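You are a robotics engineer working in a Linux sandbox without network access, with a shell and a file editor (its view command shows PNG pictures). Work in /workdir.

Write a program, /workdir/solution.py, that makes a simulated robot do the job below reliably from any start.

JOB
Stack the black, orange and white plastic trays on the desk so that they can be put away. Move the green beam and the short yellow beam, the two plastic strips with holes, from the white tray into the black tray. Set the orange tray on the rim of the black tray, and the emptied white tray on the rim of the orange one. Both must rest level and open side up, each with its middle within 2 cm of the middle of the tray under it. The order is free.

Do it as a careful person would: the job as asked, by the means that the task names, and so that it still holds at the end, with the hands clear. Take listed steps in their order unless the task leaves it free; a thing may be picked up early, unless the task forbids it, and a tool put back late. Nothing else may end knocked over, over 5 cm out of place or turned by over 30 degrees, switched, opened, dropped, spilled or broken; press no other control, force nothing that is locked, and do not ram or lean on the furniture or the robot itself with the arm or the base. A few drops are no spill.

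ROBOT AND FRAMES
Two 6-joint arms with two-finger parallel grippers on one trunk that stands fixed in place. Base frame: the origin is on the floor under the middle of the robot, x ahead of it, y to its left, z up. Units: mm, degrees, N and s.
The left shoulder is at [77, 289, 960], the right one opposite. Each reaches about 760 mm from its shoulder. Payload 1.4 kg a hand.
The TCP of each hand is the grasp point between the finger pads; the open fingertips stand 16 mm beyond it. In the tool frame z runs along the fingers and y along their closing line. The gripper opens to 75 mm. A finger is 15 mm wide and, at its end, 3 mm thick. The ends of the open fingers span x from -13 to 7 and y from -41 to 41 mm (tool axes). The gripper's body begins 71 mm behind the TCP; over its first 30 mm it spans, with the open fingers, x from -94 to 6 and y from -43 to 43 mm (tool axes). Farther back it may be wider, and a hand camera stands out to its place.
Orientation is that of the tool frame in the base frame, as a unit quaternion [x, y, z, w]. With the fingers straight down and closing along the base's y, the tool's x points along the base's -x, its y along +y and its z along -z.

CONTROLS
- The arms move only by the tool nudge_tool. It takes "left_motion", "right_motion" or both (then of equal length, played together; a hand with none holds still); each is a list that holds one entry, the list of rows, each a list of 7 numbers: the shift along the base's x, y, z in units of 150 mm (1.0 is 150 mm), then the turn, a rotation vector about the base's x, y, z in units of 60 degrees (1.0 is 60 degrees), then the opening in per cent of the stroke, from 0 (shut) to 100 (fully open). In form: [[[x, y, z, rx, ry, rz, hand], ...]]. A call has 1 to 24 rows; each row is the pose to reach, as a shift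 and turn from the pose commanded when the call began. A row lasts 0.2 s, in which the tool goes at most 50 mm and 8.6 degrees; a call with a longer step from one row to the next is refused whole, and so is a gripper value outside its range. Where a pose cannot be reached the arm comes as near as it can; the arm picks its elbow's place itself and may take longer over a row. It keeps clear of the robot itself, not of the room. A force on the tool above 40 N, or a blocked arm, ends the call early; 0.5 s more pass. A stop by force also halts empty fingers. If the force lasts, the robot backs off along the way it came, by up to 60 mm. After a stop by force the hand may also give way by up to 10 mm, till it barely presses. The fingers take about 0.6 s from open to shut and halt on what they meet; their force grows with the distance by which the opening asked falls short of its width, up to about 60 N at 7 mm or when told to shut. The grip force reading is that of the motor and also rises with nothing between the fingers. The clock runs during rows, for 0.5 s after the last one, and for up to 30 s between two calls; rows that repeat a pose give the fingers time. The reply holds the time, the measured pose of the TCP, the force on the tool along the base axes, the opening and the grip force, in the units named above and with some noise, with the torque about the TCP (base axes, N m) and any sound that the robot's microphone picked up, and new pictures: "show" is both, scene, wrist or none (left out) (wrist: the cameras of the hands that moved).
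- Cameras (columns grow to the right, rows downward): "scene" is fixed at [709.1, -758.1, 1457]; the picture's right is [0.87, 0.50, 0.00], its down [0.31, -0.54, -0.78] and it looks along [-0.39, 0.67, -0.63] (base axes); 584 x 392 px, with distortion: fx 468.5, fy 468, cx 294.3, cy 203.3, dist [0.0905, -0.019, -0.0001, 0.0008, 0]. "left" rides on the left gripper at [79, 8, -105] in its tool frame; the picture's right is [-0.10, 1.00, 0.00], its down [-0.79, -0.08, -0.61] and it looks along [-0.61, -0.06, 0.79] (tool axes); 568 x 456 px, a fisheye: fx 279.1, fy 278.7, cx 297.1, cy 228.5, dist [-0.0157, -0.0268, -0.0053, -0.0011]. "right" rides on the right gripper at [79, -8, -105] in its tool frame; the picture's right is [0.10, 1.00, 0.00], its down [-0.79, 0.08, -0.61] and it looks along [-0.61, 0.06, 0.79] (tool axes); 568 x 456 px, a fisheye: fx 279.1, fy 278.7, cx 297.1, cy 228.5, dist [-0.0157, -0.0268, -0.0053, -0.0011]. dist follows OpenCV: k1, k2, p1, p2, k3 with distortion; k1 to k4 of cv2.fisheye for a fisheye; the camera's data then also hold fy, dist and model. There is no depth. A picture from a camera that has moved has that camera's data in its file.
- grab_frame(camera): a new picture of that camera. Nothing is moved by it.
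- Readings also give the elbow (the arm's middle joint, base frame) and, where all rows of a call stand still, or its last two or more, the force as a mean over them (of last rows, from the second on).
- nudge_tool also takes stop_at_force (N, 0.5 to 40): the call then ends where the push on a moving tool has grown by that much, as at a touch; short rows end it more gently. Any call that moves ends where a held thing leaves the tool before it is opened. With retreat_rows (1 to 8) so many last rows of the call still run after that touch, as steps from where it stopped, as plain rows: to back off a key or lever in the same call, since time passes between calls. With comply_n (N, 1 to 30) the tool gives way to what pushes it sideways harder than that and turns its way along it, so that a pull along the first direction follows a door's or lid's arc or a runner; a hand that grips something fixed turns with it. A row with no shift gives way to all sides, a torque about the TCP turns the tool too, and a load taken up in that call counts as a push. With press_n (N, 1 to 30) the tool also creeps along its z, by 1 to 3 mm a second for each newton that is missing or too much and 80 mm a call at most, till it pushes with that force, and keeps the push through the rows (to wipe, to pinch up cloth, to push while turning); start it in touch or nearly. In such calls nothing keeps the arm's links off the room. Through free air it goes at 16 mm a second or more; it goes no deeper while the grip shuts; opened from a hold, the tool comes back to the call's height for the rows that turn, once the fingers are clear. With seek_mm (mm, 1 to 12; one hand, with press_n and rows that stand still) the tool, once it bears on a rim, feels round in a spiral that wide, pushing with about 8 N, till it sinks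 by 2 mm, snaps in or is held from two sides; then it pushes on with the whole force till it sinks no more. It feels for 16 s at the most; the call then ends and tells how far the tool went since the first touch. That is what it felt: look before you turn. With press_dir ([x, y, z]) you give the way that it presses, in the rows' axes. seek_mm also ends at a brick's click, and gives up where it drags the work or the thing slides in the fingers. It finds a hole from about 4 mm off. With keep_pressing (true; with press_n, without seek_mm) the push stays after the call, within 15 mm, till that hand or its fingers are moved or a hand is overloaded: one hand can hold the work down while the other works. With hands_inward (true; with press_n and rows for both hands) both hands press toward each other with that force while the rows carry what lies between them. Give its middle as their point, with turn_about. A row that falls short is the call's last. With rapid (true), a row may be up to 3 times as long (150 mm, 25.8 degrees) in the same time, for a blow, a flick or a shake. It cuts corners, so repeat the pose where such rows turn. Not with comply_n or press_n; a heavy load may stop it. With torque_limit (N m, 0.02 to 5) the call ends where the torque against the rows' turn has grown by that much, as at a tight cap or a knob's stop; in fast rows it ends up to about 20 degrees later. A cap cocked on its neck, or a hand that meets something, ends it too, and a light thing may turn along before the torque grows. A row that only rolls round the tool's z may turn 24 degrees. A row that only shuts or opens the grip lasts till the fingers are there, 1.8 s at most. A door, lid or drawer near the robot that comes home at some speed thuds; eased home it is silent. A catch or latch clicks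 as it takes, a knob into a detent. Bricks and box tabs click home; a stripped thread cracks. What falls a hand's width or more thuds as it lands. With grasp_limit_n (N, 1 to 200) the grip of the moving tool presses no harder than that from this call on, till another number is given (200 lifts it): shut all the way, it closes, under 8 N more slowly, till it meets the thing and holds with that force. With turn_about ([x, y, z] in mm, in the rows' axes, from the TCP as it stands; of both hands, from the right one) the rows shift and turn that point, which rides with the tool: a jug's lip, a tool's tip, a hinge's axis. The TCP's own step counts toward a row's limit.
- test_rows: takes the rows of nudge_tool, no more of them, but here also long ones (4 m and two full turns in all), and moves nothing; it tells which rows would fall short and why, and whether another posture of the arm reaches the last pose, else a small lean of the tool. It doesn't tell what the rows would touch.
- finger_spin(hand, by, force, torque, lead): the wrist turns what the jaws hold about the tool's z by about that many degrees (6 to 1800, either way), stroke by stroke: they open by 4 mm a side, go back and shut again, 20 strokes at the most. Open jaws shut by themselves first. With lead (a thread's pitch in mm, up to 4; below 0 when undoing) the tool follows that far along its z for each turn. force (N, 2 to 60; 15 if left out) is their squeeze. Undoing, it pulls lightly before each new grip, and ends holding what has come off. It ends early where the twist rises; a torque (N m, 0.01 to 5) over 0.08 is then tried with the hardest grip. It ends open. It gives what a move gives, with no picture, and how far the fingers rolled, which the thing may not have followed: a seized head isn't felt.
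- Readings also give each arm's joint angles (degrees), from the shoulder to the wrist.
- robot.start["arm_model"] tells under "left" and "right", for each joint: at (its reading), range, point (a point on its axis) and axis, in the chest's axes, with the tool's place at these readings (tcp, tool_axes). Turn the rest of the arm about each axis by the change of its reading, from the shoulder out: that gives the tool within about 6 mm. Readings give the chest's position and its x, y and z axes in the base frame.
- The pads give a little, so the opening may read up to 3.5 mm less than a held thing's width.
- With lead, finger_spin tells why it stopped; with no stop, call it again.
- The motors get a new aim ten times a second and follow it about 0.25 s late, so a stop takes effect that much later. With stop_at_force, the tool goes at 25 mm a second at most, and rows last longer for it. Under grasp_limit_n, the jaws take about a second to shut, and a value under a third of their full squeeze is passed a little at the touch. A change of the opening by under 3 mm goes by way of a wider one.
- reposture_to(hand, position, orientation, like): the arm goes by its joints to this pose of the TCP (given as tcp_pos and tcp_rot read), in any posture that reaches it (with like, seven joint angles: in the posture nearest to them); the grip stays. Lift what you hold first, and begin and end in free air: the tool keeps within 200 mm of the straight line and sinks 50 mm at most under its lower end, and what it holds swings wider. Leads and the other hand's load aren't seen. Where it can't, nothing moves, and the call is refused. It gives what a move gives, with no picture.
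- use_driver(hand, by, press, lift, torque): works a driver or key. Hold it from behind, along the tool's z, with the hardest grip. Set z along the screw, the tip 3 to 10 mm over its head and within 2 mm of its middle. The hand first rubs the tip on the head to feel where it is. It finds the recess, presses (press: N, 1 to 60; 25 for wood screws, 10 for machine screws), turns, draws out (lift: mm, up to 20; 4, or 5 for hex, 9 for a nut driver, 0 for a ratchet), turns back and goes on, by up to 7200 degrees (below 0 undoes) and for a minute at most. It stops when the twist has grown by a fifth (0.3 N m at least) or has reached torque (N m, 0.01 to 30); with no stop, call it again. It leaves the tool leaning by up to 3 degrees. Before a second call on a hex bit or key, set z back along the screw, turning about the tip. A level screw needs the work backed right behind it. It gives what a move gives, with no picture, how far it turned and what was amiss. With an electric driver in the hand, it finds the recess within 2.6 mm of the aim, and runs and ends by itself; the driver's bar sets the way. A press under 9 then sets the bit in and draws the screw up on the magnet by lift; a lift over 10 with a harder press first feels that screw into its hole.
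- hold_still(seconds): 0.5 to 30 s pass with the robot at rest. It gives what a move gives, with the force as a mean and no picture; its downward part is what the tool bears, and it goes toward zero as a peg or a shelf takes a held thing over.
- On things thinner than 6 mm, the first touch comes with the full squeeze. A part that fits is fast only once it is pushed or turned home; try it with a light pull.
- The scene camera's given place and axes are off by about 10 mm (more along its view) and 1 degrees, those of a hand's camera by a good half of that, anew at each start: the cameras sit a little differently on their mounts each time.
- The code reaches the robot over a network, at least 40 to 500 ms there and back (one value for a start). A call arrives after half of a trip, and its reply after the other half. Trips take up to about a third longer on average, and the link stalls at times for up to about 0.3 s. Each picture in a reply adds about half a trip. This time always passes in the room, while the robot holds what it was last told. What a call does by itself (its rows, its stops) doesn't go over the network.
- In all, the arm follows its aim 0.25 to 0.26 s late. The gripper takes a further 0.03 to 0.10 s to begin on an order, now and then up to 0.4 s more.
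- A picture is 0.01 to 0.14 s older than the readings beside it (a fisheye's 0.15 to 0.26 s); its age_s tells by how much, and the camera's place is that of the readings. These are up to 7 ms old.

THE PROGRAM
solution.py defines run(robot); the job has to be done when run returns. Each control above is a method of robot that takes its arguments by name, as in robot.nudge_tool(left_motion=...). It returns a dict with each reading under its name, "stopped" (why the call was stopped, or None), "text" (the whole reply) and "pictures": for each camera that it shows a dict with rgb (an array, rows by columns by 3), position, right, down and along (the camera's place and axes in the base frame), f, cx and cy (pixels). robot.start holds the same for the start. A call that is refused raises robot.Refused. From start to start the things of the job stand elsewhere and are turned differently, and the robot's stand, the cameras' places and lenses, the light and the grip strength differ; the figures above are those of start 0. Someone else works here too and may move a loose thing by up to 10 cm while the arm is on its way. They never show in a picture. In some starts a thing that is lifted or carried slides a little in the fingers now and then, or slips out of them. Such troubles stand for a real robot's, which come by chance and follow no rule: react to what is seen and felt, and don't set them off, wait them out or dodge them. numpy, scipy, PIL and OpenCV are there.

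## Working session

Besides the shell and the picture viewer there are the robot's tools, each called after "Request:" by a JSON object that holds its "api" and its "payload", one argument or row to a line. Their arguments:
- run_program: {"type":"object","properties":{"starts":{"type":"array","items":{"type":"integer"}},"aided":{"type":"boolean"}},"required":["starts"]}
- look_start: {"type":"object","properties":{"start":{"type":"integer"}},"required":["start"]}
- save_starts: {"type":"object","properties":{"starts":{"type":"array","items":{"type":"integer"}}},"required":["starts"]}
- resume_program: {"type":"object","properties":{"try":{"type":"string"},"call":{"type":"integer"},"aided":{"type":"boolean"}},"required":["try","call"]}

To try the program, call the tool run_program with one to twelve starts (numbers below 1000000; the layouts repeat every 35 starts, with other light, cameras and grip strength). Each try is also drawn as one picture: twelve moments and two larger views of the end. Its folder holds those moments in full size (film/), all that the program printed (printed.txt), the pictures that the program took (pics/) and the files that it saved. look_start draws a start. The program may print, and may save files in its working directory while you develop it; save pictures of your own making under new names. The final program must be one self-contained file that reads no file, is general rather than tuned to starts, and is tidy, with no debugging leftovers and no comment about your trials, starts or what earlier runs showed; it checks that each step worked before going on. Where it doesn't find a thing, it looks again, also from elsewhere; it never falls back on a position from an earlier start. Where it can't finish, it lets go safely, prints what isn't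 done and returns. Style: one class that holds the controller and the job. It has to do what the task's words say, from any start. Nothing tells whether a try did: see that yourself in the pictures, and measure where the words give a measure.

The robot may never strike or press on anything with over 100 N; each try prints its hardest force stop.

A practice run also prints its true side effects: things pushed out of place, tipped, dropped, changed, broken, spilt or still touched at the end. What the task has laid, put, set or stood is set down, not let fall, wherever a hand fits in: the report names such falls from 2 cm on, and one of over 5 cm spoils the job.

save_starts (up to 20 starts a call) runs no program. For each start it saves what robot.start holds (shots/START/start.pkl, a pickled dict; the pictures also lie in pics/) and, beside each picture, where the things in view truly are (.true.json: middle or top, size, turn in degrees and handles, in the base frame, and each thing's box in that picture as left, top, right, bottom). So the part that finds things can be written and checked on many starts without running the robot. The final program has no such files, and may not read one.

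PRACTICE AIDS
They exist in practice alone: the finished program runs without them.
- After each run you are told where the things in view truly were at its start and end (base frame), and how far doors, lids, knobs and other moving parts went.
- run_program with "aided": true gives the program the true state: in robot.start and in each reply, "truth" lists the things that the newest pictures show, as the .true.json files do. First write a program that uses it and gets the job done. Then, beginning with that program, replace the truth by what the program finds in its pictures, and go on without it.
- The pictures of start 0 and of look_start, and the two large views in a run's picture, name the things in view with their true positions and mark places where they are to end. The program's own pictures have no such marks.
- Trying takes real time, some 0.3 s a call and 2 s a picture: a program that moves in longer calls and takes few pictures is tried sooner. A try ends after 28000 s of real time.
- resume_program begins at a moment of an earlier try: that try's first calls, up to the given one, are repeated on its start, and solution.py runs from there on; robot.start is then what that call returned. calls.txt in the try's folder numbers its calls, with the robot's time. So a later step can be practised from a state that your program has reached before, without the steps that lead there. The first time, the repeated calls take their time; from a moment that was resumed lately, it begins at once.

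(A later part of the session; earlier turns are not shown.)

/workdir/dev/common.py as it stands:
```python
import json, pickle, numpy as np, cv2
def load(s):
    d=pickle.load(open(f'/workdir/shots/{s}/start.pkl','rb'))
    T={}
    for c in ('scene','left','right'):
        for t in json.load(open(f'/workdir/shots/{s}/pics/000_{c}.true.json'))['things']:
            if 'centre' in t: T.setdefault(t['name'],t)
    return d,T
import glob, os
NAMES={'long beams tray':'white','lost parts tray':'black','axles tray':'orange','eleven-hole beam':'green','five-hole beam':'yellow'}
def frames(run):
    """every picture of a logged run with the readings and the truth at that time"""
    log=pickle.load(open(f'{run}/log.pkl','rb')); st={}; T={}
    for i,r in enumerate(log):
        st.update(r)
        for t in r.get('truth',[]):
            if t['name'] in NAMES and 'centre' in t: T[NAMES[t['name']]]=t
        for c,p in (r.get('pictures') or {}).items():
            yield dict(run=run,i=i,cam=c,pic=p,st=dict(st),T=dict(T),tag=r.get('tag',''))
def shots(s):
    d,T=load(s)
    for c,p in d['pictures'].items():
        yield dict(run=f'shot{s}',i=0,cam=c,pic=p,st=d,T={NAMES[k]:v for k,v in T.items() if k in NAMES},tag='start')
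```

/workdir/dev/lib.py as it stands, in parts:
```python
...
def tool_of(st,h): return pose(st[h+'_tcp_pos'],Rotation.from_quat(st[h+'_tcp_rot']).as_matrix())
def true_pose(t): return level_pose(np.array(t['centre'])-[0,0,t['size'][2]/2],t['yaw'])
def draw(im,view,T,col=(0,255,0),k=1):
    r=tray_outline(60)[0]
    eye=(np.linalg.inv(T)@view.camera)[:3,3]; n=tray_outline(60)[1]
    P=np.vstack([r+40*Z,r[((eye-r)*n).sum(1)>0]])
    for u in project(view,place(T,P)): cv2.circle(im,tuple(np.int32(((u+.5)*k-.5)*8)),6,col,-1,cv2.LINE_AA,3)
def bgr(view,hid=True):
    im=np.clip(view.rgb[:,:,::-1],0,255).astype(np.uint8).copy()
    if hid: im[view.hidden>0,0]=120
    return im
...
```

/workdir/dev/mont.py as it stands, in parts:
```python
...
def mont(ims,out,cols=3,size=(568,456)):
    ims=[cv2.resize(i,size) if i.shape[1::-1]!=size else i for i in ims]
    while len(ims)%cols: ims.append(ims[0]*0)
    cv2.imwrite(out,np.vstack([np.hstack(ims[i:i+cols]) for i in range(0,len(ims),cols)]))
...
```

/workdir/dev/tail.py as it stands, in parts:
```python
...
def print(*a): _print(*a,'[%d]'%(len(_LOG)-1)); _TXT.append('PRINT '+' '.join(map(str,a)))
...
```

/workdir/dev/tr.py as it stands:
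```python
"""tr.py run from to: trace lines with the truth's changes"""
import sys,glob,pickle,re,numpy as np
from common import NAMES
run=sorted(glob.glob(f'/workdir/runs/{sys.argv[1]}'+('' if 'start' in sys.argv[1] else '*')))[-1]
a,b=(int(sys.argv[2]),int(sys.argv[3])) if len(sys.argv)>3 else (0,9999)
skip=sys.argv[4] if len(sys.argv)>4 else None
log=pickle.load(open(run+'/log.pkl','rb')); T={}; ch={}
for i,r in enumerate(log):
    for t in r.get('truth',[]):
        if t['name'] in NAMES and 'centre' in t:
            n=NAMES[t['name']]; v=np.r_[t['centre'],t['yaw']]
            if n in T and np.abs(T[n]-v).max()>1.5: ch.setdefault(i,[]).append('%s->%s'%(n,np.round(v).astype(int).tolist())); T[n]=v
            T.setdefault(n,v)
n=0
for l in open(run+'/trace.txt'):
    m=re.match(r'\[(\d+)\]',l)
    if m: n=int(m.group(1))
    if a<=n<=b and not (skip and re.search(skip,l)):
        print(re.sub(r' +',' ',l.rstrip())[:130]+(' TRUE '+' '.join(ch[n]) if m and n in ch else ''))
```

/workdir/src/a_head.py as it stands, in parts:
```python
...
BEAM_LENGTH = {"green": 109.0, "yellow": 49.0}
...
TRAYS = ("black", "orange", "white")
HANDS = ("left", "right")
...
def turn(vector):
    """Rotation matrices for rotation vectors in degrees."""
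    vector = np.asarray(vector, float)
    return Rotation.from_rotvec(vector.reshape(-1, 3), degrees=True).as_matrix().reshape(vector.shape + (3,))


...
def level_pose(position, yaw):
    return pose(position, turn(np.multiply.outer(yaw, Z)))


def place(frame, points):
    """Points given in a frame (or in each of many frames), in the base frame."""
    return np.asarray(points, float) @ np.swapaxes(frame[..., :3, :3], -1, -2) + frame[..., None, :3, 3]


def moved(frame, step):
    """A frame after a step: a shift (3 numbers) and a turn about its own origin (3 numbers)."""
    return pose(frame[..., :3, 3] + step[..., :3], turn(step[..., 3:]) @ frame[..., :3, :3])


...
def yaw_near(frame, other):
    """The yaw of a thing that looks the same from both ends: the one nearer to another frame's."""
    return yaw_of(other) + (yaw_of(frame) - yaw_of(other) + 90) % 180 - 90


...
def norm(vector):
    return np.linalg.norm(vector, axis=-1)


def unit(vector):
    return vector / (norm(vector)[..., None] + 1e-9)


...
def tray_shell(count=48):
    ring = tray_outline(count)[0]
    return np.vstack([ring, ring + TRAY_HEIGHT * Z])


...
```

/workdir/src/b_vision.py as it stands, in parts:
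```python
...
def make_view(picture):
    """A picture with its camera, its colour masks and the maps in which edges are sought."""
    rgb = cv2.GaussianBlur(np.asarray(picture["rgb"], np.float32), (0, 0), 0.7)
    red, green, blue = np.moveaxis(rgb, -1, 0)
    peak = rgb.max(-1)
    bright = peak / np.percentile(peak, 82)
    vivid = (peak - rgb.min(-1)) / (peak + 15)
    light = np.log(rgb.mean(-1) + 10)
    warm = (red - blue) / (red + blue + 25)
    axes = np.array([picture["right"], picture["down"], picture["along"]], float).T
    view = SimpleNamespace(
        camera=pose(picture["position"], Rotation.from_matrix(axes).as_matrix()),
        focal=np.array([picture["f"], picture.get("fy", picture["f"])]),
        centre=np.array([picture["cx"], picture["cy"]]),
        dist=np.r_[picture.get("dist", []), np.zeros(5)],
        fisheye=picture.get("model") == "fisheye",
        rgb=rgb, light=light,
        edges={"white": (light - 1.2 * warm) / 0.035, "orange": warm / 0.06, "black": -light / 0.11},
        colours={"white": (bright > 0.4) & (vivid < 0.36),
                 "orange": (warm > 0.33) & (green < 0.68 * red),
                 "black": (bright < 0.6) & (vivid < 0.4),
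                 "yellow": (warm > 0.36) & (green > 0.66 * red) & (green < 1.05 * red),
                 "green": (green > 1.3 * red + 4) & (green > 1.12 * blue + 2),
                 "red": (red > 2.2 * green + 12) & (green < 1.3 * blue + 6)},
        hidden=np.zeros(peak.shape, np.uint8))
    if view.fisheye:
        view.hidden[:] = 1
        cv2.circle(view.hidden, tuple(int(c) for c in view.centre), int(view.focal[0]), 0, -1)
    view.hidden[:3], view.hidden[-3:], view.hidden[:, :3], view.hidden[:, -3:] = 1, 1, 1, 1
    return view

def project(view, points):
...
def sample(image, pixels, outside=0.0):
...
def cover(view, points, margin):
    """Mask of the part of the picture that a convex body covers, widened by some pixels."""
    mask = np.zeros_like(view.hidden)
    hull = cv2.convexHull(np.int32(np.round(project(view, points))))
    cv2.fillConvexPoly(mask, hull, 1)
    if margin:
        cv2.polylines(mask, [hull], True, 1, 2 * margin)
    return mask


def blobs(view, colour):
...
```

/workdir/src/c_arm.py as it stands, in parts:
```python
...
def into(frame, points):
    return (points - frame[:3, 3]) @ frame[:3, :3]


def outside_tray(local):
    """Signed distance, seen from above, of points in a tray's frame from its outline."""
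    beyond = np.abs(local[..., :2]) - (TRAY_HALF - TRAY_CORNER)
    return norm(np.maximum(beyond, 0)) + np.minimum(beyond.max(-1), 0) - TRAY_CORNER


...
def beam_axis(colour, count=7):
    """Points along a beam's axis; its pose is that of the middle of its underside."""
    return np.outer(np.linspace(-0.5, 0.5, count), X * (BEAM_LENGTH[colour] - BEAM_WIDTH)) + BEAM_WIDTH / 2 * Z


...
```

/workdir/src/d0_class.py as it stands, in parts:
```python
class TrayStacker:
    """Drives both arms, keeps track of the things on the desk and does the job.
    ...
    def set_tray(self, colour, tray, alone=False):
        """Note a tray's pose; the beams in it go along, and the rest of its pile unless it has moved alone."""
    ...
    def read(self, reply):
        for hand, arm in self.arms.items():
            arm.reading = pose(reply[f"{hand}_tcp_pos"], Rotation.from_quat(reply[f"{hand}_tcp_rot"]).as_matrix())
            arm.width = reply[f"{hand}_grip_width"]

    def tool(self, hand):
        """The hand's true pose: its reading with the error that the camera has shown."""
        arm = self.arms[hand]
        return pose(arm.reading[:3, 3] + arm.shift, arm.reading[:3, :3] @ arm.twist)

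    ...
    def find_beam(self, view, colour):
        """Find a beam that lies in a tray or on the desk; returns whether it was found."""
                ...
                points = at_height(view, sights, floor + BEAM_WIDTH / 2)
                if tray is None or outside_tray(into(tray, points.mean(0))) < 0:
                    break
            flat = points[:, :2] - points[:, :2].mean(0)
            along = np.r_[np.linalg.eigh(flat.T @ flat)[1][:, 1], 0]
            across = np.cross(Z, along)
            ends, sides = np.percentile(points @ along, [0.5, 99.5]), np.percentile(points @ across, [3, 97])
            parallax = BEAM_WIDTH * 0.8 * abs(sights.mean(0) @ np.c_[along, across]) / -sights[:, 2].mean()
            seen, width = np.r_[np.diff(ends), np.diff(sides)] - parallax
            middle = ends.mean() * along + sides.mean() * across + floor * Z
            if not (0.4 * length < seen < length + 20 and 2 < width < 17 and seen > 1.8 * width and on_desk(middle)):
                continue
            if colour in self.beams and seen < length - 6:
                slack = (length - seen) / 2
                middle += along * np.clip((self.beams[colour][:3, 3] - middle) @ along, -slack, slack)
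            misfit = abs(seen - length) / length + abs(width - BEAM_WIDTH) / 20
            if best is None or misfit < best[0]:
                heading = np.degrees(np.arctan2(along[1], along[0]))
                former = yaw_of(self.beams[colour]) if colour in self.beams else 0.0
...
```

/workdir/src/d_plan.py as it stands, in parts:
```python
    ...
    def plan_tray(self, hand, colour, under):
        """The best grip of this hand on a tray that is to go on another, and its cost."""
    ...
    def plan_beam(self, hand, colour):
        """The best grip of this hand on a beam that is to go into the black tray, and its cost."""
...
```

View /workdir/dev/m0.png

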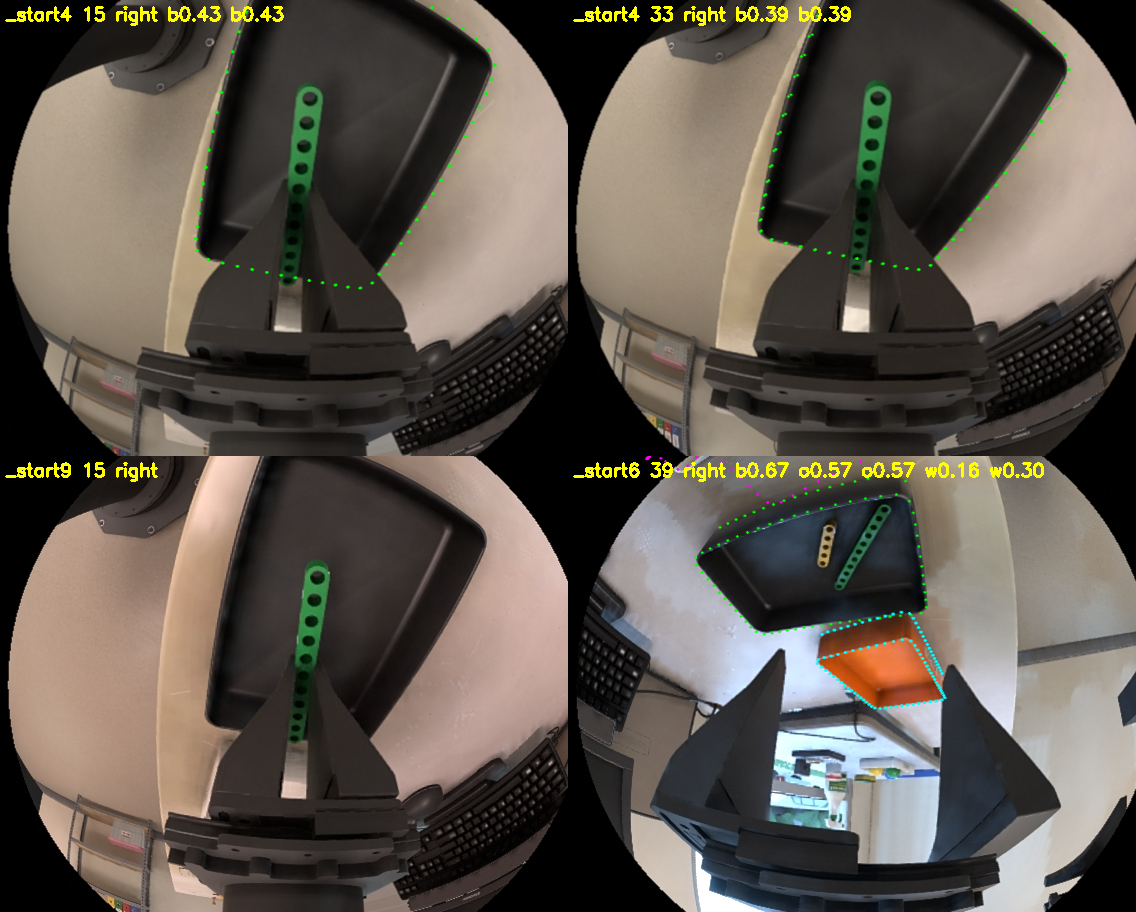

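```bash
cd /workdir/dev; python3 - <<'E'
from lib import *
ims=[]
log=pickle.load(open('/workdir/runs/009_start4/log.pkl','rb'))
r=log[15]; p=r['pictures']['right']; v=make_view(p)
v.hidden=np.unpackbits(r['fits'][0][4]).reshape(v.hidden.shape); ims.append(bgr(v))
print(log[14]['left_tcp_pos'])
log=pickle.load(open('/workdir/runs/009_start6/log.pkl','rb'))
for i in (37,39):
    r=log[i]; p=r['pictures']['right']; v=make_view(p); im=bgr(v,0); im[v.colours['yellow']]=(255,0,255); ims.append(im)
print(v.rgb[68:110:4,258:262].reshape(-1,3)[::2].astype(int).tolist())
print(np.percentile(v.rgb.reshape(-1,3),[50,82],axis=0))
log=pickle.load(open('/workdir/runs/009_start7/log.pkl','rb'))
for i in (80,82,84):
    r=log[i]
    if 'fits' not in r: continue
    p=r['pictures']['right']; v=make_view(p); im=bgr(v,0)
    for col,P,cam,sc,hid in r['fits']: v.camera=cam; draw(im,v,P,(255,0,255))
    ims.append(im)
mont(ims,'/workdir/dev/m0.png',3,(480,385))
E
python3 tr.py 009_start7 74 83 'ball'
```

```text
[305.0, 136.9, 973.2]
[[46, 42, 23], [67, 57, 27], [108, 97, 66], [45, 32, 6], [155, 143, 111], [123, 108, 78], [95, 82, 56], [87, 74, 48], [105, 88, 55], [90, 72, 39], [141, 124, 86], [158, 136, 90], [69, 49, 14], [124, 102, 59], [171, 149, 94], [173, 149, 91], [106, 87, 38], [155, 136, 84], [185, 161, 89], [132, 117, 72], [150, 132, 82], [62, 54, 33]]
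[[106.   95.9  86.9]
 [179.6 176.3 177. ]]
[74] look right
 fit white 0.75 1.00 [ 586.1 -283.1 740.5 89.7] tilt 1.4 [0.5 0.3 0.5 0.6 0.4 0.4]
 register white True [ 588.5 -282. 740. 89.5] twist [ 0.3 -2.1 -1.6] shift [0. 0. 4.3]
 fit orange 0.66 1.00 [655. -44.1 779.9 99.4] tilt 0.1 [1.4 1.4 0.9 0.3 0.3 0.7]
 plan right white orange [93.8 17. 31. ] [-90. 41.8 -0. ] 4.61
[75] t=163.5 right rows=9 p=[570.1, -187.2, 814.4] F=[0.8, 0.0, 1.4] w=35.8
 miss [ 2.3 -0.9 2.3 0.2 -0.4 -0.1] ang [-0.5 41.8 0. ]
[76] t=168.2 left rows=16 p=[605.9, 127.4, 984.5] F=[-13.2, 1.8, -3.7] w=75.1
 miss [-0.5 0.2 -2.3 -0.2 0.5 0.2] ang [-50.6 44.7 0. ]
[77] look left
 fit orange 0.67 1.00 [647.7 -43.5 782. 102.2] tilt 1.4 [0.8 1.3 1. 0.3 0.7 0.5]
 register orange True [655. -44.1 780. 101. ] twist [ 0.4 3.9 -3.4] shift [ 9. -0.3 -18.2]
[78] look right
 fit white 0.49 0.96 [ 591.4 -282.4 739.9 89.5] tilt 2.7 [1. 0.5 0.5 0.4 0.4 0.5]
 fit white 0.53 1.00 [ 726.2 -405.1 754.7 87.8] tilt 3.6 [4.6 3.1 0.9 0.4 0.4 2. ]
 register white True [ 588.5 -282. 740. 89.5] twist [ 0. 0.6 -1.3] shift [ 0.8 -0.3 6.1]
[79] t=172.3 right rows=9 p=[571.5, -187.7, 764.9] F=[0.4, -0.8, 1.2] w=35.8
 miss [ 0. -0.1 -0. 0.2 -0.3 0.2] ang [-0.5 41.8 0. ]
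[80] look right
 fit white 0.69 0.88 [ 585. -277.5 740.9 94. ] tilt 4.2 [0.8 0.3 0.2 0.1 0.2 0.5]
 register white True [ 588.5 -282. 740. 92.2] twist [ 2.8 -3. -1.4] shift [ 5.4 -3.4 0.9]
[81] t=174.4 right rows=5 p=[563.9, -185.6, 773.6] F=[0.2, 0.2, -2.7] w=35.8
 miss [-1.5 -0. -3.5 -0.2 0.2 0.1] ang [ 2.2 41.8 0. ]
[82] look right
 fit white 0.60 0.87 [ 591.6 -280.3 749.9 92.5] tilt 2.0 [1.1 6.4 0.2 0.2 0.2 1.9]
 register white True [ 588.5 -282. 740. 92.4] twist [ 3.6 -4.8 -2. ] shift [ 1.7 -4.7 -11. ]
[83] t=176.6 right rows=3 p=[565.5, -184.7, 781.6] F=[-0.4, 0.7, -2.7] w=35.8
 miss [ 0.4 0.4 0.4 0.2 -0.1 0.1] ang [ 2.4 41.8 0. ]
```

View /workdir/dev/m0.png

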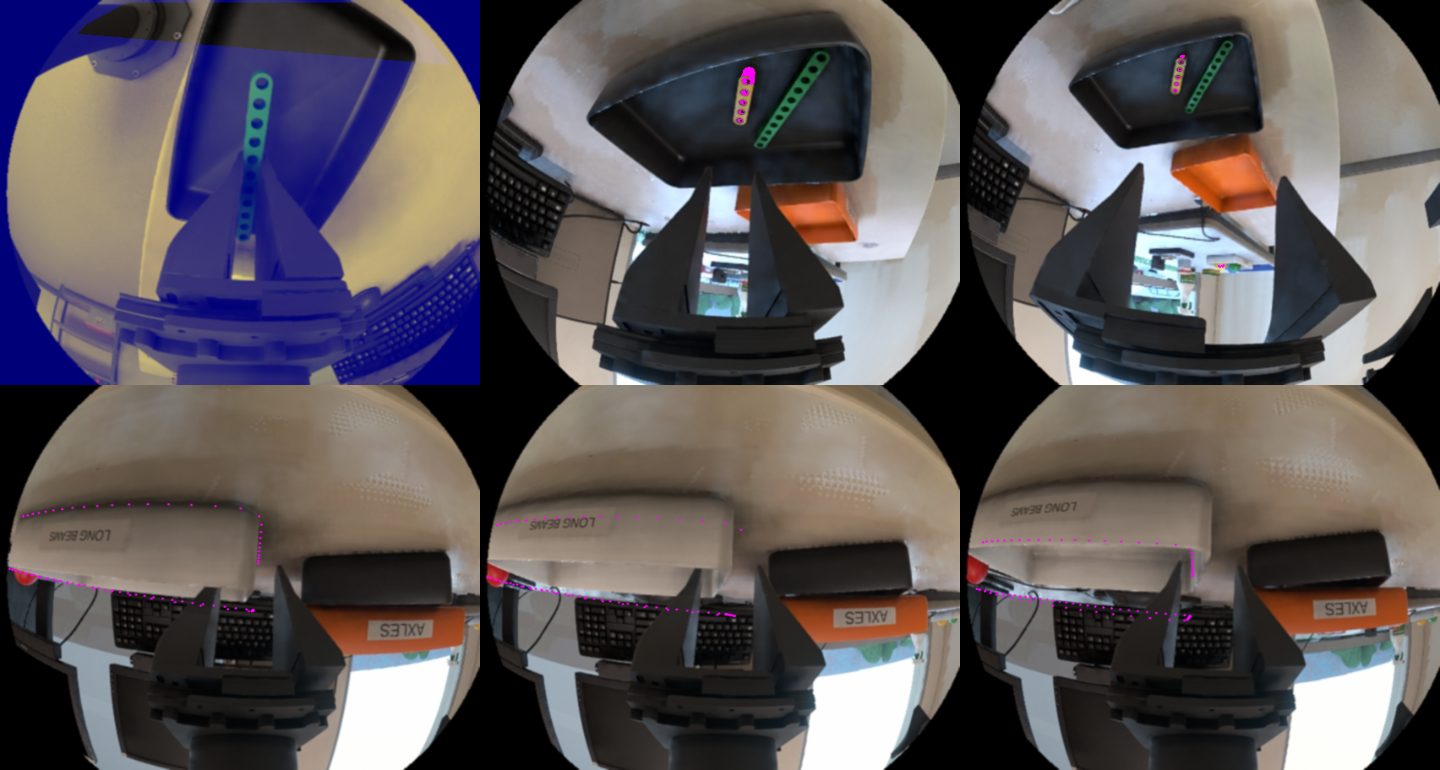

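```bash
cd /workdir/dev; cat common.py; cat sum.py; cat > slide.py <<'E'
"""slide.py run-glob: for each hold, how far the held thing's true middle strays in the tool frame; and what moved by itself"""
from lib import *
for run in sorted(glob.glob(f'/workdir/runs/{sys.argv[1]}*')):
    if not os.path.exists(run+'/log.pkl'): continue
    log=pickle.load(open(run+'/log.pkl','rb')); out=[]; hold={}
    for i,r in enumerate(log):
        if 'time_s' not in r: continue
        T={NAMES[t['name']]:t for t in r.get('truth',[]) if t['name'] in NAMES and 'centre' in t}
        for h in HANDS:
            w=r[h+'_grip_width']; tool=tool_of(r,h)
            if 1<w<13 and T:
                if h not in hold:
                    c=min([c for c in T if (c in TRAYS)==(w<6)] or T,key=lambda c:norm(np.array(T[c]['centre'])-tool[:3,3])); hold[h]=(c,i,[])
                if hold[h][0] in T: hold[h][2].append(into(tool,np.array(T[hold[h][0]]['centre'])))
            elif h in hold:
                c,i0,P=hold.pop(h); P=np.array(P); d=norm(np.diff(P,axis=0)) if len(P)>1 else np.zeros(1)
                out.append(f"{c[0]}{i0}:{d.max():.0f}"+('!' if w<1 else ''))
    print(run.split('/')[-1],' '.join(out))
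E
grep -n "import" common.py; sed -i '1a import os' slide.py; python3 slide.py 00[5-9]
```

```text
import json, pickle, numpy as np, cv2
def load(s):
    d=pickle.load(open(f'/workdir/shots/{s}/start.pkl','rb'))
    T={}
    for c in ('scene','left','right'):
        for t in json.load(open(f'/workdir/shots/{s}/pics/000_{c}.true.json'))['things']:
            if 'centre' in t: T.setdefault(t['name'],t)
    return d,T
import glob, os
NAMES={'long beams tray':'white','lost parts tray':'black','axles tray':'orange','eleven-hole beam':'green','five-hole beam':'yellow'}
def frames(run):
    """every picture of a logged run with the readings and the truth at that time"""
    log=pickle.load(open(f'{run}/log.pkl','rb')); st={}; T={}
    for i,r in enumerate(log):
        st.update(r)
        for t in r.get('truth',[]):
            if t['name'] in NAMES and 'centre' in t: T[NAMES[t['name']]]=t
        for c,p in (r.get('pictures') or {}).items():
            yield dict(run=run,i=i,cam=c,pic=p,st=dict(st),T=dict(T),tag=r.get('tag',''))
def shots(s):
    d,T=load(s)
    for c,p in d['pictures'].items():
        yield dict(run=f'shot{s}',i=0,cam=c,pic=p,st=d,T={NAMES[k]:v for k,v in T.items() if k in NAMES},tag='start')
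"""sum.py NNN: outcome of each start of a run, from the logged truth"""
import sys,glob,pickle,re,numpy as np
from common import NAMES
for run in sorted(glob.glob(f'/workdir/runs/{sys.argv[1]}_*'),key=lambda r:int(r.split('start')[1])):
    txt=open(run+'/trace.txt').read()
    seats=re.findall(r'seat (\[.*?\])',txt); n=len(re.findall(r'  held',txt))
    print(run.split('/')[-1],'seats',*[re.sub(r' +',' ',s) for s in seats],'held looks',n,'plans',*[ '%.0f'%float(x) for x in re.findall(r'plan .* ([\d.]+)\n',txt) if float(x)<30],txt.strip().split('\n')[-1])
1:import json, pickle, numpy as np, cv2
9:import glob, os
005_start0 
006_start0 g9:5 y28:2 o47:8 w82:3
007_start1 g11:15
007_start2 g9:5 y27:4 o47:3 w75:11
007_start3 
007_start4 g9:2
007_start5 g9:12
007_start6 g9:10 y27:10 o46:3
008_start1 g13:14 y31:13 o50:5 w78:14
008_start3 g11:5 y31:5 o52:17 w75:15
008_start5 g12:12 y30:11 o50:8 w72:12
009_start10 g14:2 y31:2 o49:4 w71:3
009_start12 g12:18 y29:15 o47:6
009_start19 g11:3 y28:3 o50:17 w71:2
009_start4 g12:4 g29:4 g47:2 y65:4 o86:4 w108:7
009_start6 g11:10 y28:10 o50:3 w70:10
009_start7 g14:7 y31:7 o59:18 w106:6
009_start8 g11:4 y29:5 o48:5 w69:3
009_start9 g11:3 g31:3 g48:2 y65:2 o85:7 w106:3
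```

```bash
cd /workdir/dev; cat > t9.py <<'E'
"""beam finder on all logged hand pictures, with the camera set by the best tray fit and the truth"""
from lib import *
import os
exec(open('/workdir/src/d0_class.py').read())
res={'green':[],'yellow':[]}; bad=[]
for run in sorted(glob.glob('/workdir/runs/'+(sys.argv[1] if len(sys.argv)>1 else '00[5-9]')+'*')):
    if not os.path.exists(run+'/log.pkl'): continue
    log=pickle.load(open(run+'/log.pkl','rb')); T={}; st={}
    for i,r in enumerate(log):
        st.update(r)
        for t in r.get('truth',[]):
            if t['name'] in NAMES and 'centre' in t: T[NAMES[t['name']]]=t
        if not r.get('fits') or len(T)<5: continue
        cam,p=list(r['pictures'].items())[0]
        if cam=='scene' or st[cam+'_grip_width']<15 or T['orange']['centre'][2]>765: continue
        col,P,C,sc,hid=r['fits'][0]
        if sc<0.55 or col=='orange': continue
        tp=true_pose(T[col]); tp=level_pose(tp[:3,3],yaw_near(tp,P))
        v=make_view(p); v.camera=tp@np.linalg.inv(P)@C; v.hidden=np.unpackbits(hid).reshape(v.hidden.shape)
        S=TrayStacker.__new__(TrayStacker); S.trays={c:true_pose(T[c]) for c in TRAYS}
        for b in res:
            tb=true_pose(T[b]); ax=place(tb,beam_axis(b,11))
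            vis=1-sample(v.hidden,project(v,ax),1.0).mean()
            near=outside_tray(into(tp,tb[:3,3]))<0
            S.beams={}; ok=S.find_beam(v,b)
            e=norm(S.beams[b][:2,3]-tb[:2,3]) if ok else None
            if near and vis>0.95:
                res[b].append(e)
                if e is None or e>8: bad.append((run,i,b,e,v))
            elif ok and e>40: bad.append((run,i,b+' FALSE',e,v))
for b,e in res.items():
    f=np.array([x for x in e if x is not None]); print(b,len(e),'missed',len(e)-len(f),'err 50/90/max',np.percentile(f,[50,90,100]))
ims=[]
for run,i,b,e,v in bad:
    print(run[-11:],i,b,e and round(e))
    im=bgr(v,0); im[v.colours[b.split()[0]]]=(255,0,255); cv2.putText(im,f'{run[-7:]} {i} {b}',(5,20),0,0.7,(0,255,255),2); ims.append(im)
if ims: mont(ims[:12],'/workdir/dev/m0.png',4,(380,305))
E
python3 t9.py
```

```text
green 108 missed 4 err 50/90/max [ 1.7  6.1 19.3]
yellow 133 missed 6 err 50/90/max [ 1.   5.1 13.4]
/006_start0 19 green 10
/006_start0 38 green 11
/007_start3 7 green None
/007_start3 7 yellow None
/007_start6 19 green None
/007_start6 37 yellow 12
/007_start6 42 yellow 9
/008_start1 46 green 10
/008_start1 46 yellow 10
/008_start3 21 green None
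/008_start3 41 green None
/008_start3 41 yellow None
/008_start5 46 green 15
/008_start5 46 yellow None
009_start12 21 green 11
009_start12 38 green 19
009_start12 38 yellow 13
009_start12 43 green 15
009_start12 43 yellow 10
/009_start4 25 yellow 12
/009_start6 20 green 16
/009_start6 37 yellow None
/009_start6 39 yellow None
/009_start7 12 green 11
/009_start7 40 yellow None
/009_start7 47 yellow 9
/009_start9 7 yellow 13
```

View /workdir/dev/m0.png

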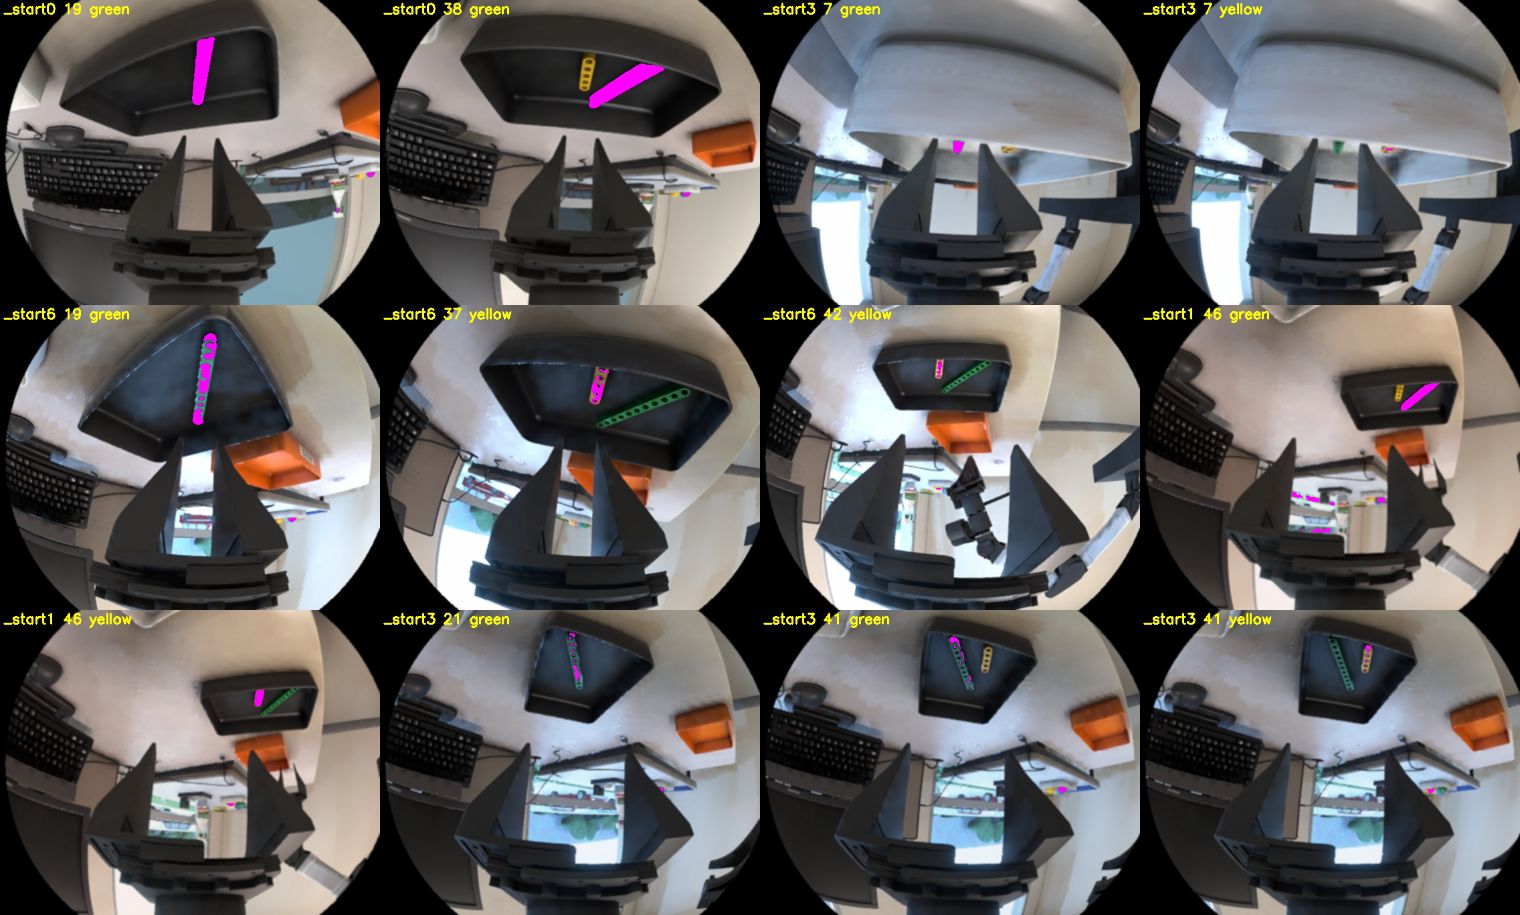

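```bash
cd /workdir/dev; python3 - <<'E'
import re
s=open('/workdir/src/b_vision.py').read()
s=s.replace('''    axes = np.array([picture["right"]''','''    around = cv2.medianBlur(np.uint8(128 + 127 * warm[::4, ::4]), 21)
    warmer = warm - (cv2.resize(around, warm.shape[::-1]) - 128.0) / 127
    axes = np.array([picture["right"]''',1)
s=s.replace('''"yellow": (warm > 0.36) & (green > 0.66 * red) & (green < 1.05 * red),''','''"yellow": ((warm > 0.36) | (warm > 0.16) & (warmer > 0.15) & (green > 0.52 * (red + blue)))
                 & (green > 0.66 * red) & (green < 1.05 * red),''')
s=s.replace('''"green": (green > 1.3 * red + 4) & (green > 1.12 * blue + 2),''','''"green": (green > 1.15 * red + 3) & (green > 0.57 * (red + blue) + 2),''')
s=s.replace('''    mask = np.zeros_like(view.hidden)
    hull = cv2.convexHull(np.int32(np.round(project(view, points))))
    cv2.fillConvexPoly(mask, hull, 1)
    if margin:
        cv2.polylines(mask, [hull], True, 1, 2 * margin)
    return mask
''','''    mask = np.zeros_like(view.hidden)
    ahead = points[unit(into(view.camera, points))[:, 2] > 0.2]
    if len(ahead):
        hull = cv2.convexHull(np.int32(np.round(project(view, ahead))))
        cv2.fillConvexPoly(mask, hull, 1)
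        cv2.polylines(mask, [hull], True, 1, 2 * margin)
    return mask
''')
open('/workdir/src/b_vision.py','w').write(s)
s=open('t9.py').read()
s=s.replace("vis=1-sample(v.hidden,project(v,ax),1.0).mean()","vis=1-sample(v.hidden,project(v,ax),1.0).mean(); e_=v.camera[:3,3]; rim=ax+(e_-ax)*((780-ax[:,2])/(e_[2]-ax[:,2]))[:,None]; vis*=(outside_tray(into(tp,rim))<-4).all()")
open('t9.py','w').write(s)
E
python3 t9.py
```

```text
green 87 missed 0 err 50/90/max [1.6 3.7 6.8]
yellow 123 missed 1 err 50/90/max [1.  2.3 5.9]
/007_start2 43 yellow None
```

View /workdir/dev/m0.png

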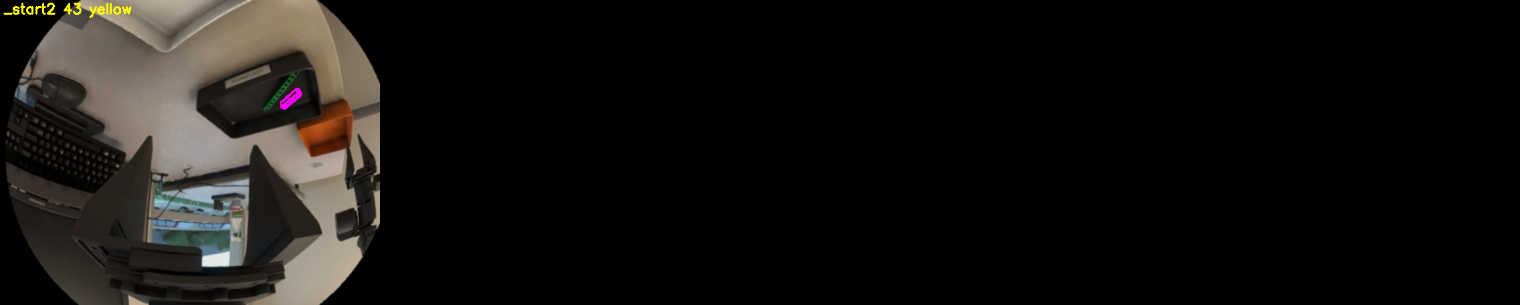

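```bash
cd /workdir/dev; python3 - <<'E'
s=open('/workdir/src/d0_class.py').read()
s=s.replace('''            seen, width = np.r_[np.diff(ends), np.diff(sides)] - parallax
''','''            blur = 1.5 * norm(points.mean(0) - view.camera[:3, 3]) / view.focal[0]
            seen, width = np.r_[np.diff(ends), np.diff(sides)] - parallax - blur
''')
s=s.replace("and 2 < width < 17 and","and 0 < width < 17 and")
open('/workdir/src/d0_class.py','w').write(s)
E
python3 t9.py
cat > cls.py <<'E'
from lib import *
def note(*a): pass
exec(compile(''.join(open(f'/workdir/src/{f}.py').read() for f in ('d0_class','d_plan','e_job')),'cls','exec'))
class Fake:
    def __init__(s,d): s.start=d
def stacker(n,truth=True):
    d,T=load(n); S=TrayStacker(Fake(d)); T={NAMES.get(k,k):v for k,v in T.items()}
    if truth:
        S.trays={c:true_pose(T[c]) for c in TRAYS}; S.beams={c:true_pose(T[c]) for c in BEAM_LENGTH if c in T}
        S.ball=np.array(T['red ball']['centre'],float) if 'red ball' in T else None
    return S,d,T
E
cat > t10.py <<'E'
from cls import *
rng=np.random.default_rng(1); rows=[]
for n in range(35):
    S,d,T=stacker(n); base=dict(S.trays); bb=dict(S.beams); out=[]
    for c in (None,)+TRAYS*2:
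        S.trays=dict(base); S.beams=dict(bb)
        if c:
            for _ in range(50):
                a=rng.uniform(0,360); t=moved(base[c],np.r_[turn(a*Z)[:,0]*rng.uniform(60,100),0,0,rng.uniform(-10,10)])
                if all(outside_tray(into(base[o],place(t,tray_shell()))).min()>10 for o in TRAYS if o!=c) and t[0,3]>440: break
            S.set_tray(c,t,alone=True)
        cs=[min(S.plan_beam(h,b)[1] for h in HANDS) for b in ('green',) if b in S.beams]
        cs.append(min(S.plan_tray(h,'orange','black')[1] for h in HANDS))
        S.trays['orange']=S.trays['black']@level_pose(40*Z,90.0); S.beams={}
        cs.append(min(S.plan_tray(h,'white','orange')[1] for h in HANDS))
        rows.append((c,cs))
        if max(cs)>25: out.append(f"{c}@{S.trays['black'][:2,3].round() if not c else t[:2,3].round()}{np.round(cs)}")
    print(n,*[base[c][:2,3].round() for c in ('white','black','orange')],*out,flush=True)
E
timeout 570 python3 t10.py
```

```text
green 87 missed 0 err 50/90/max [1.6 3.7 6.8]
yellow 123 missed 0 err 50/90/max [1.  2.5 5.9]
0 [ 530. -230.] [603.  -3.] [530. 311.]
1 [ 530. -230.] [531.  82.] [574. 322.]
2 [ 530. -230.] [549.  40.] [460. 228.]
3 [ 530. -180.] [605.  94.] [481. 404.]
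4 [ 530. -230.] [475.  22.] [592. 348.]
5 [ 480. -180.] [455.  66.] [405. 277.]
6 [ 530. -230.] [576.  15.] [594. 226.]
Still running in the background as job /tmp/bash_jobs.1000/03779c74aa3e (pid 3006).
```

```bash
cd /workdir/dev; sleep 5; pkill -f t10.py; sed -i 's/for n in range(35):/for n in map(int,sys.argv[1:]):/' t10.py; export OMP_NUM_THREADS=1 OPENBLAS_NUM_THREADS=1; nohup python3 t10.py 31 22 12 7 23 8 9 10 11 13 14 15 16 17 18 19 > t10a.txt 2>&1 &
cd /workdir/dev; OMP_NUM_THREADS=1 python3 - <<'E'
from cls import *
import cProfile,pstats
S,d,T=stacker(0)
for f,a in ((S.plan_beam,('right','green')),(S.plan_tray,('left','orange','black'))):
    t=time.process_time(); f(*a); print(time.process_time()-t)
for n in range(35):
    d,T=load(n); T={NAMES.get(k,k):v for k,v in T.items()}
    print(n,*[(int(T[c]['centre'][0]),int(T[c]['centre'][1])) for c in ('white','black','orange')],end=' | ' if n%2==0 else '\n')
E
```

```text
2.781328235
0.6833751470000005
0 (530, -230) (603, -3) (530, 311) | 1 (530, -230) (531, 82) (574, 322)
2 (530, -230) (549, 40) (460, 228) | 3 (530, -180) (605, 94) (481, 404)
4 (530, -230) (475, 22) (592, 348) | 5 (480, -180) (455, 66) (405, 277)
6 (530, -230) (576, 15) (594, 226) | 7 (580, -280) (649, -38) (647, 295)
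8 (530, -180) (554, 44) (477, 269) | 9 (530, -280) (505, -30) (501, 277)
10 (580, -280) (594, -45) (656, 182) | 11 (480, -230) (456, 56) (535, 336)
12 (480, -180) (539, 158) (541, 379) | 13 (530, -230) (501, 69) (594, 334)
14 (530, -180) (505, 59) (473, 331) | 15 (530, -230) (504, 2) (539, 327)
16 (480, -180) (524, 45) (439, 278) | 17 (530, -230) (468, 29) (600, 258)
18 (480, -180) (506, 66) (515, 286) | 19 (530, -180) (486, 14) (477, 405)
20 (480, -230) (467, -23) (493, 201) | 21 (480, -230) (588, 29) (424, 324)
22 (580, -230) (639, 7) (513, 294) | 23 (530, -180) (563, 110) (585, 329)
24 (530, -230) (586, 15) (477, 349) | 25 (530, -230) (536, 66) (599, 350)
26 (530, -180) (587, 75) (593, 298) | 27 (530, -230) (537, 81) (493, 301)
28 (530, -180) (483, 58) (523, 320) | 29 (580, -230) (586, -9) (636, 273)
30 (530, -180) (577, 48) (612, 384) | 31 (580, -230) (647, 39) (535, 255)
32 (580, -230) (576, -23) (511, 232) | 33 (480, -230) (572, 60) (567, 280)
34 (480, -180) (490, 42) (480, 375) | 
```

```bash
cd /workdir/dev; cat > t11.py <<'E'
"""jumps of the arm error between two near looks, by the camera's height"""
from lib import *
import re
rows=[]
for run in sorted(glob.glob('/workdir/runs/'+sys.argv[1]+'*')):
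    log=pickle.load(open(run+'/log.pkl','rb')); last={}
    for l in open(run+'/trace.txt'):
        m=re.match(r'\[(\d+)\] look (\w+)',l)
        if m: n,h=int(m.group(1)),m.group(2)
        m=re.match(r'  register (\w+) (\w+) \[(.*?)\] twist \[(.*?)\] shift \[(.*?)\]',l)
        if m and 'fits' in log[n]:
            col,P,C,sc,_=log[n]['fits'][0]; p,tw,sh=(np.array(m.group(k).split(),float) for k in (3,4,5))
            if h in last and norm(last[h][0][:3,3]-C[:3,3])<130 and last[h][3]==m.group(1) and norm(last[h][4][:2]-p[:2])<1:
                rows.append((C[2,3]-p[2],norm(tw-last[h][1]),norm(sh-last[h][2]),sc,run[-7:],n,col,m.group(2)))
            last[h]=(C,tw,sh,m.group(1),p)
for lo,hi in ((0,70),(70,85),(85,100),(100,120),(120,150),(150,400)):
    R=np.array([r[1:4] for r in rows if lo<=r[0]<hi])
    if len(R): print(lo,hi,len(R),'twist',np.percentile(R[:,0],[50,90,100]),'shift',np.percentile(R[:,1],[50,90,100]),'score',np.round(np.percentile(R[:,2],[0,10,50])*100))
print([(int(r[0]),round(r[1],1),round(r[2]),*r[4:]) for r in rows if r[2]>7 or r[1]>2.5 or r[-1]=='False'])
E
python3 t11.py '00[89]'; cat t10a.txt
```

```text
0 70 14 twist [0.6 4.  4.6] shift [ 4.2 11.9 31.8] score [54. 56. 63.]
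70 85 22 twist [0.7 1.1 1.6] shift [3.  7.1 8. ] score [36. 52. 56.]
85 100 18 twist [0.6 2.  8. ] shift [ 2.5  7.3 10.6] score [16. 54. 59.]
100 120 15 twist [0.3 1.1 1.8] shift [2.1 2.7 8. ] score [49. 51. 63.]
120 150 35 twist [0.6 1.2 2.1] shift [1.9 3.3 4.9] score [23. 57. 63.]
150 400 28 twist [1.2 2.4 4.4] shift [ 2.5  7.1 13.5] score [52. 57. 66.]
[(231, np.float64(1.8), 14, '_start3', 48, 'black', 'True'), (105, np.float64(1.8), 8, '_start3', 72, 'white', 'True'), (55, np.float64(4.6), 6, '_start3', 74, 'white', 'True'), (130, np.float64(0.0), 0, '_start3', 94, 'orange', 'False'), (73, np.float64(0.0), 0, '_start3', 109, 'orange', 'False'), (85, np.float64(2.6), 8, '_start3', 128, 'orange', 'True'), (158, np.float64(1.0), 7, '_start3', 138, 'orange', 'True'), (74, np.float64(1.0), 7, '_start3', 147, 'orange', 'True'), (162, np.float64(1.3), 7, '_start3', 151, 'orange', 'True'), (76, np.float64(1.1), 8, '_start3', 153, 'orange', 'True'), (78, np.float64(0.7), 8, '_start3', 165, 'orange', 'True'), (182, np.float64(2.7), 7, 'start12', 44, 'orange', 'True'), (190, np.float64(4.4), 5, 'start19', 45, 'orange', 'True'), (52, np.float64(4.6), 8, '_start7', 80, 'white', 'True'), (55, np.float64(2.1), 13, '_start7', 82, 'white', 'True'), (51, np.float64(2.5), 32, '_start7', 84, 'white', 'True'), (94, np.float64(8.0), 11, '_start7', 97, 'white', 'True'), (42, np.float64(0.8), 10, '_start7', 101, 'white', 'True'), (39, np.float64(0.3), 10, '_start7', 103, 'white', 'True'), (98, np.float64(0.0), 0, '_start9', 84, 'orange', 'False'), (178, np.float64(2.8), 1, '_start9', 103, 'white', 'True')]
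31 [ 580. -230.] [647.  39.] [535. 255.] black@[733.  18.][ 31.  16. 107.]
```

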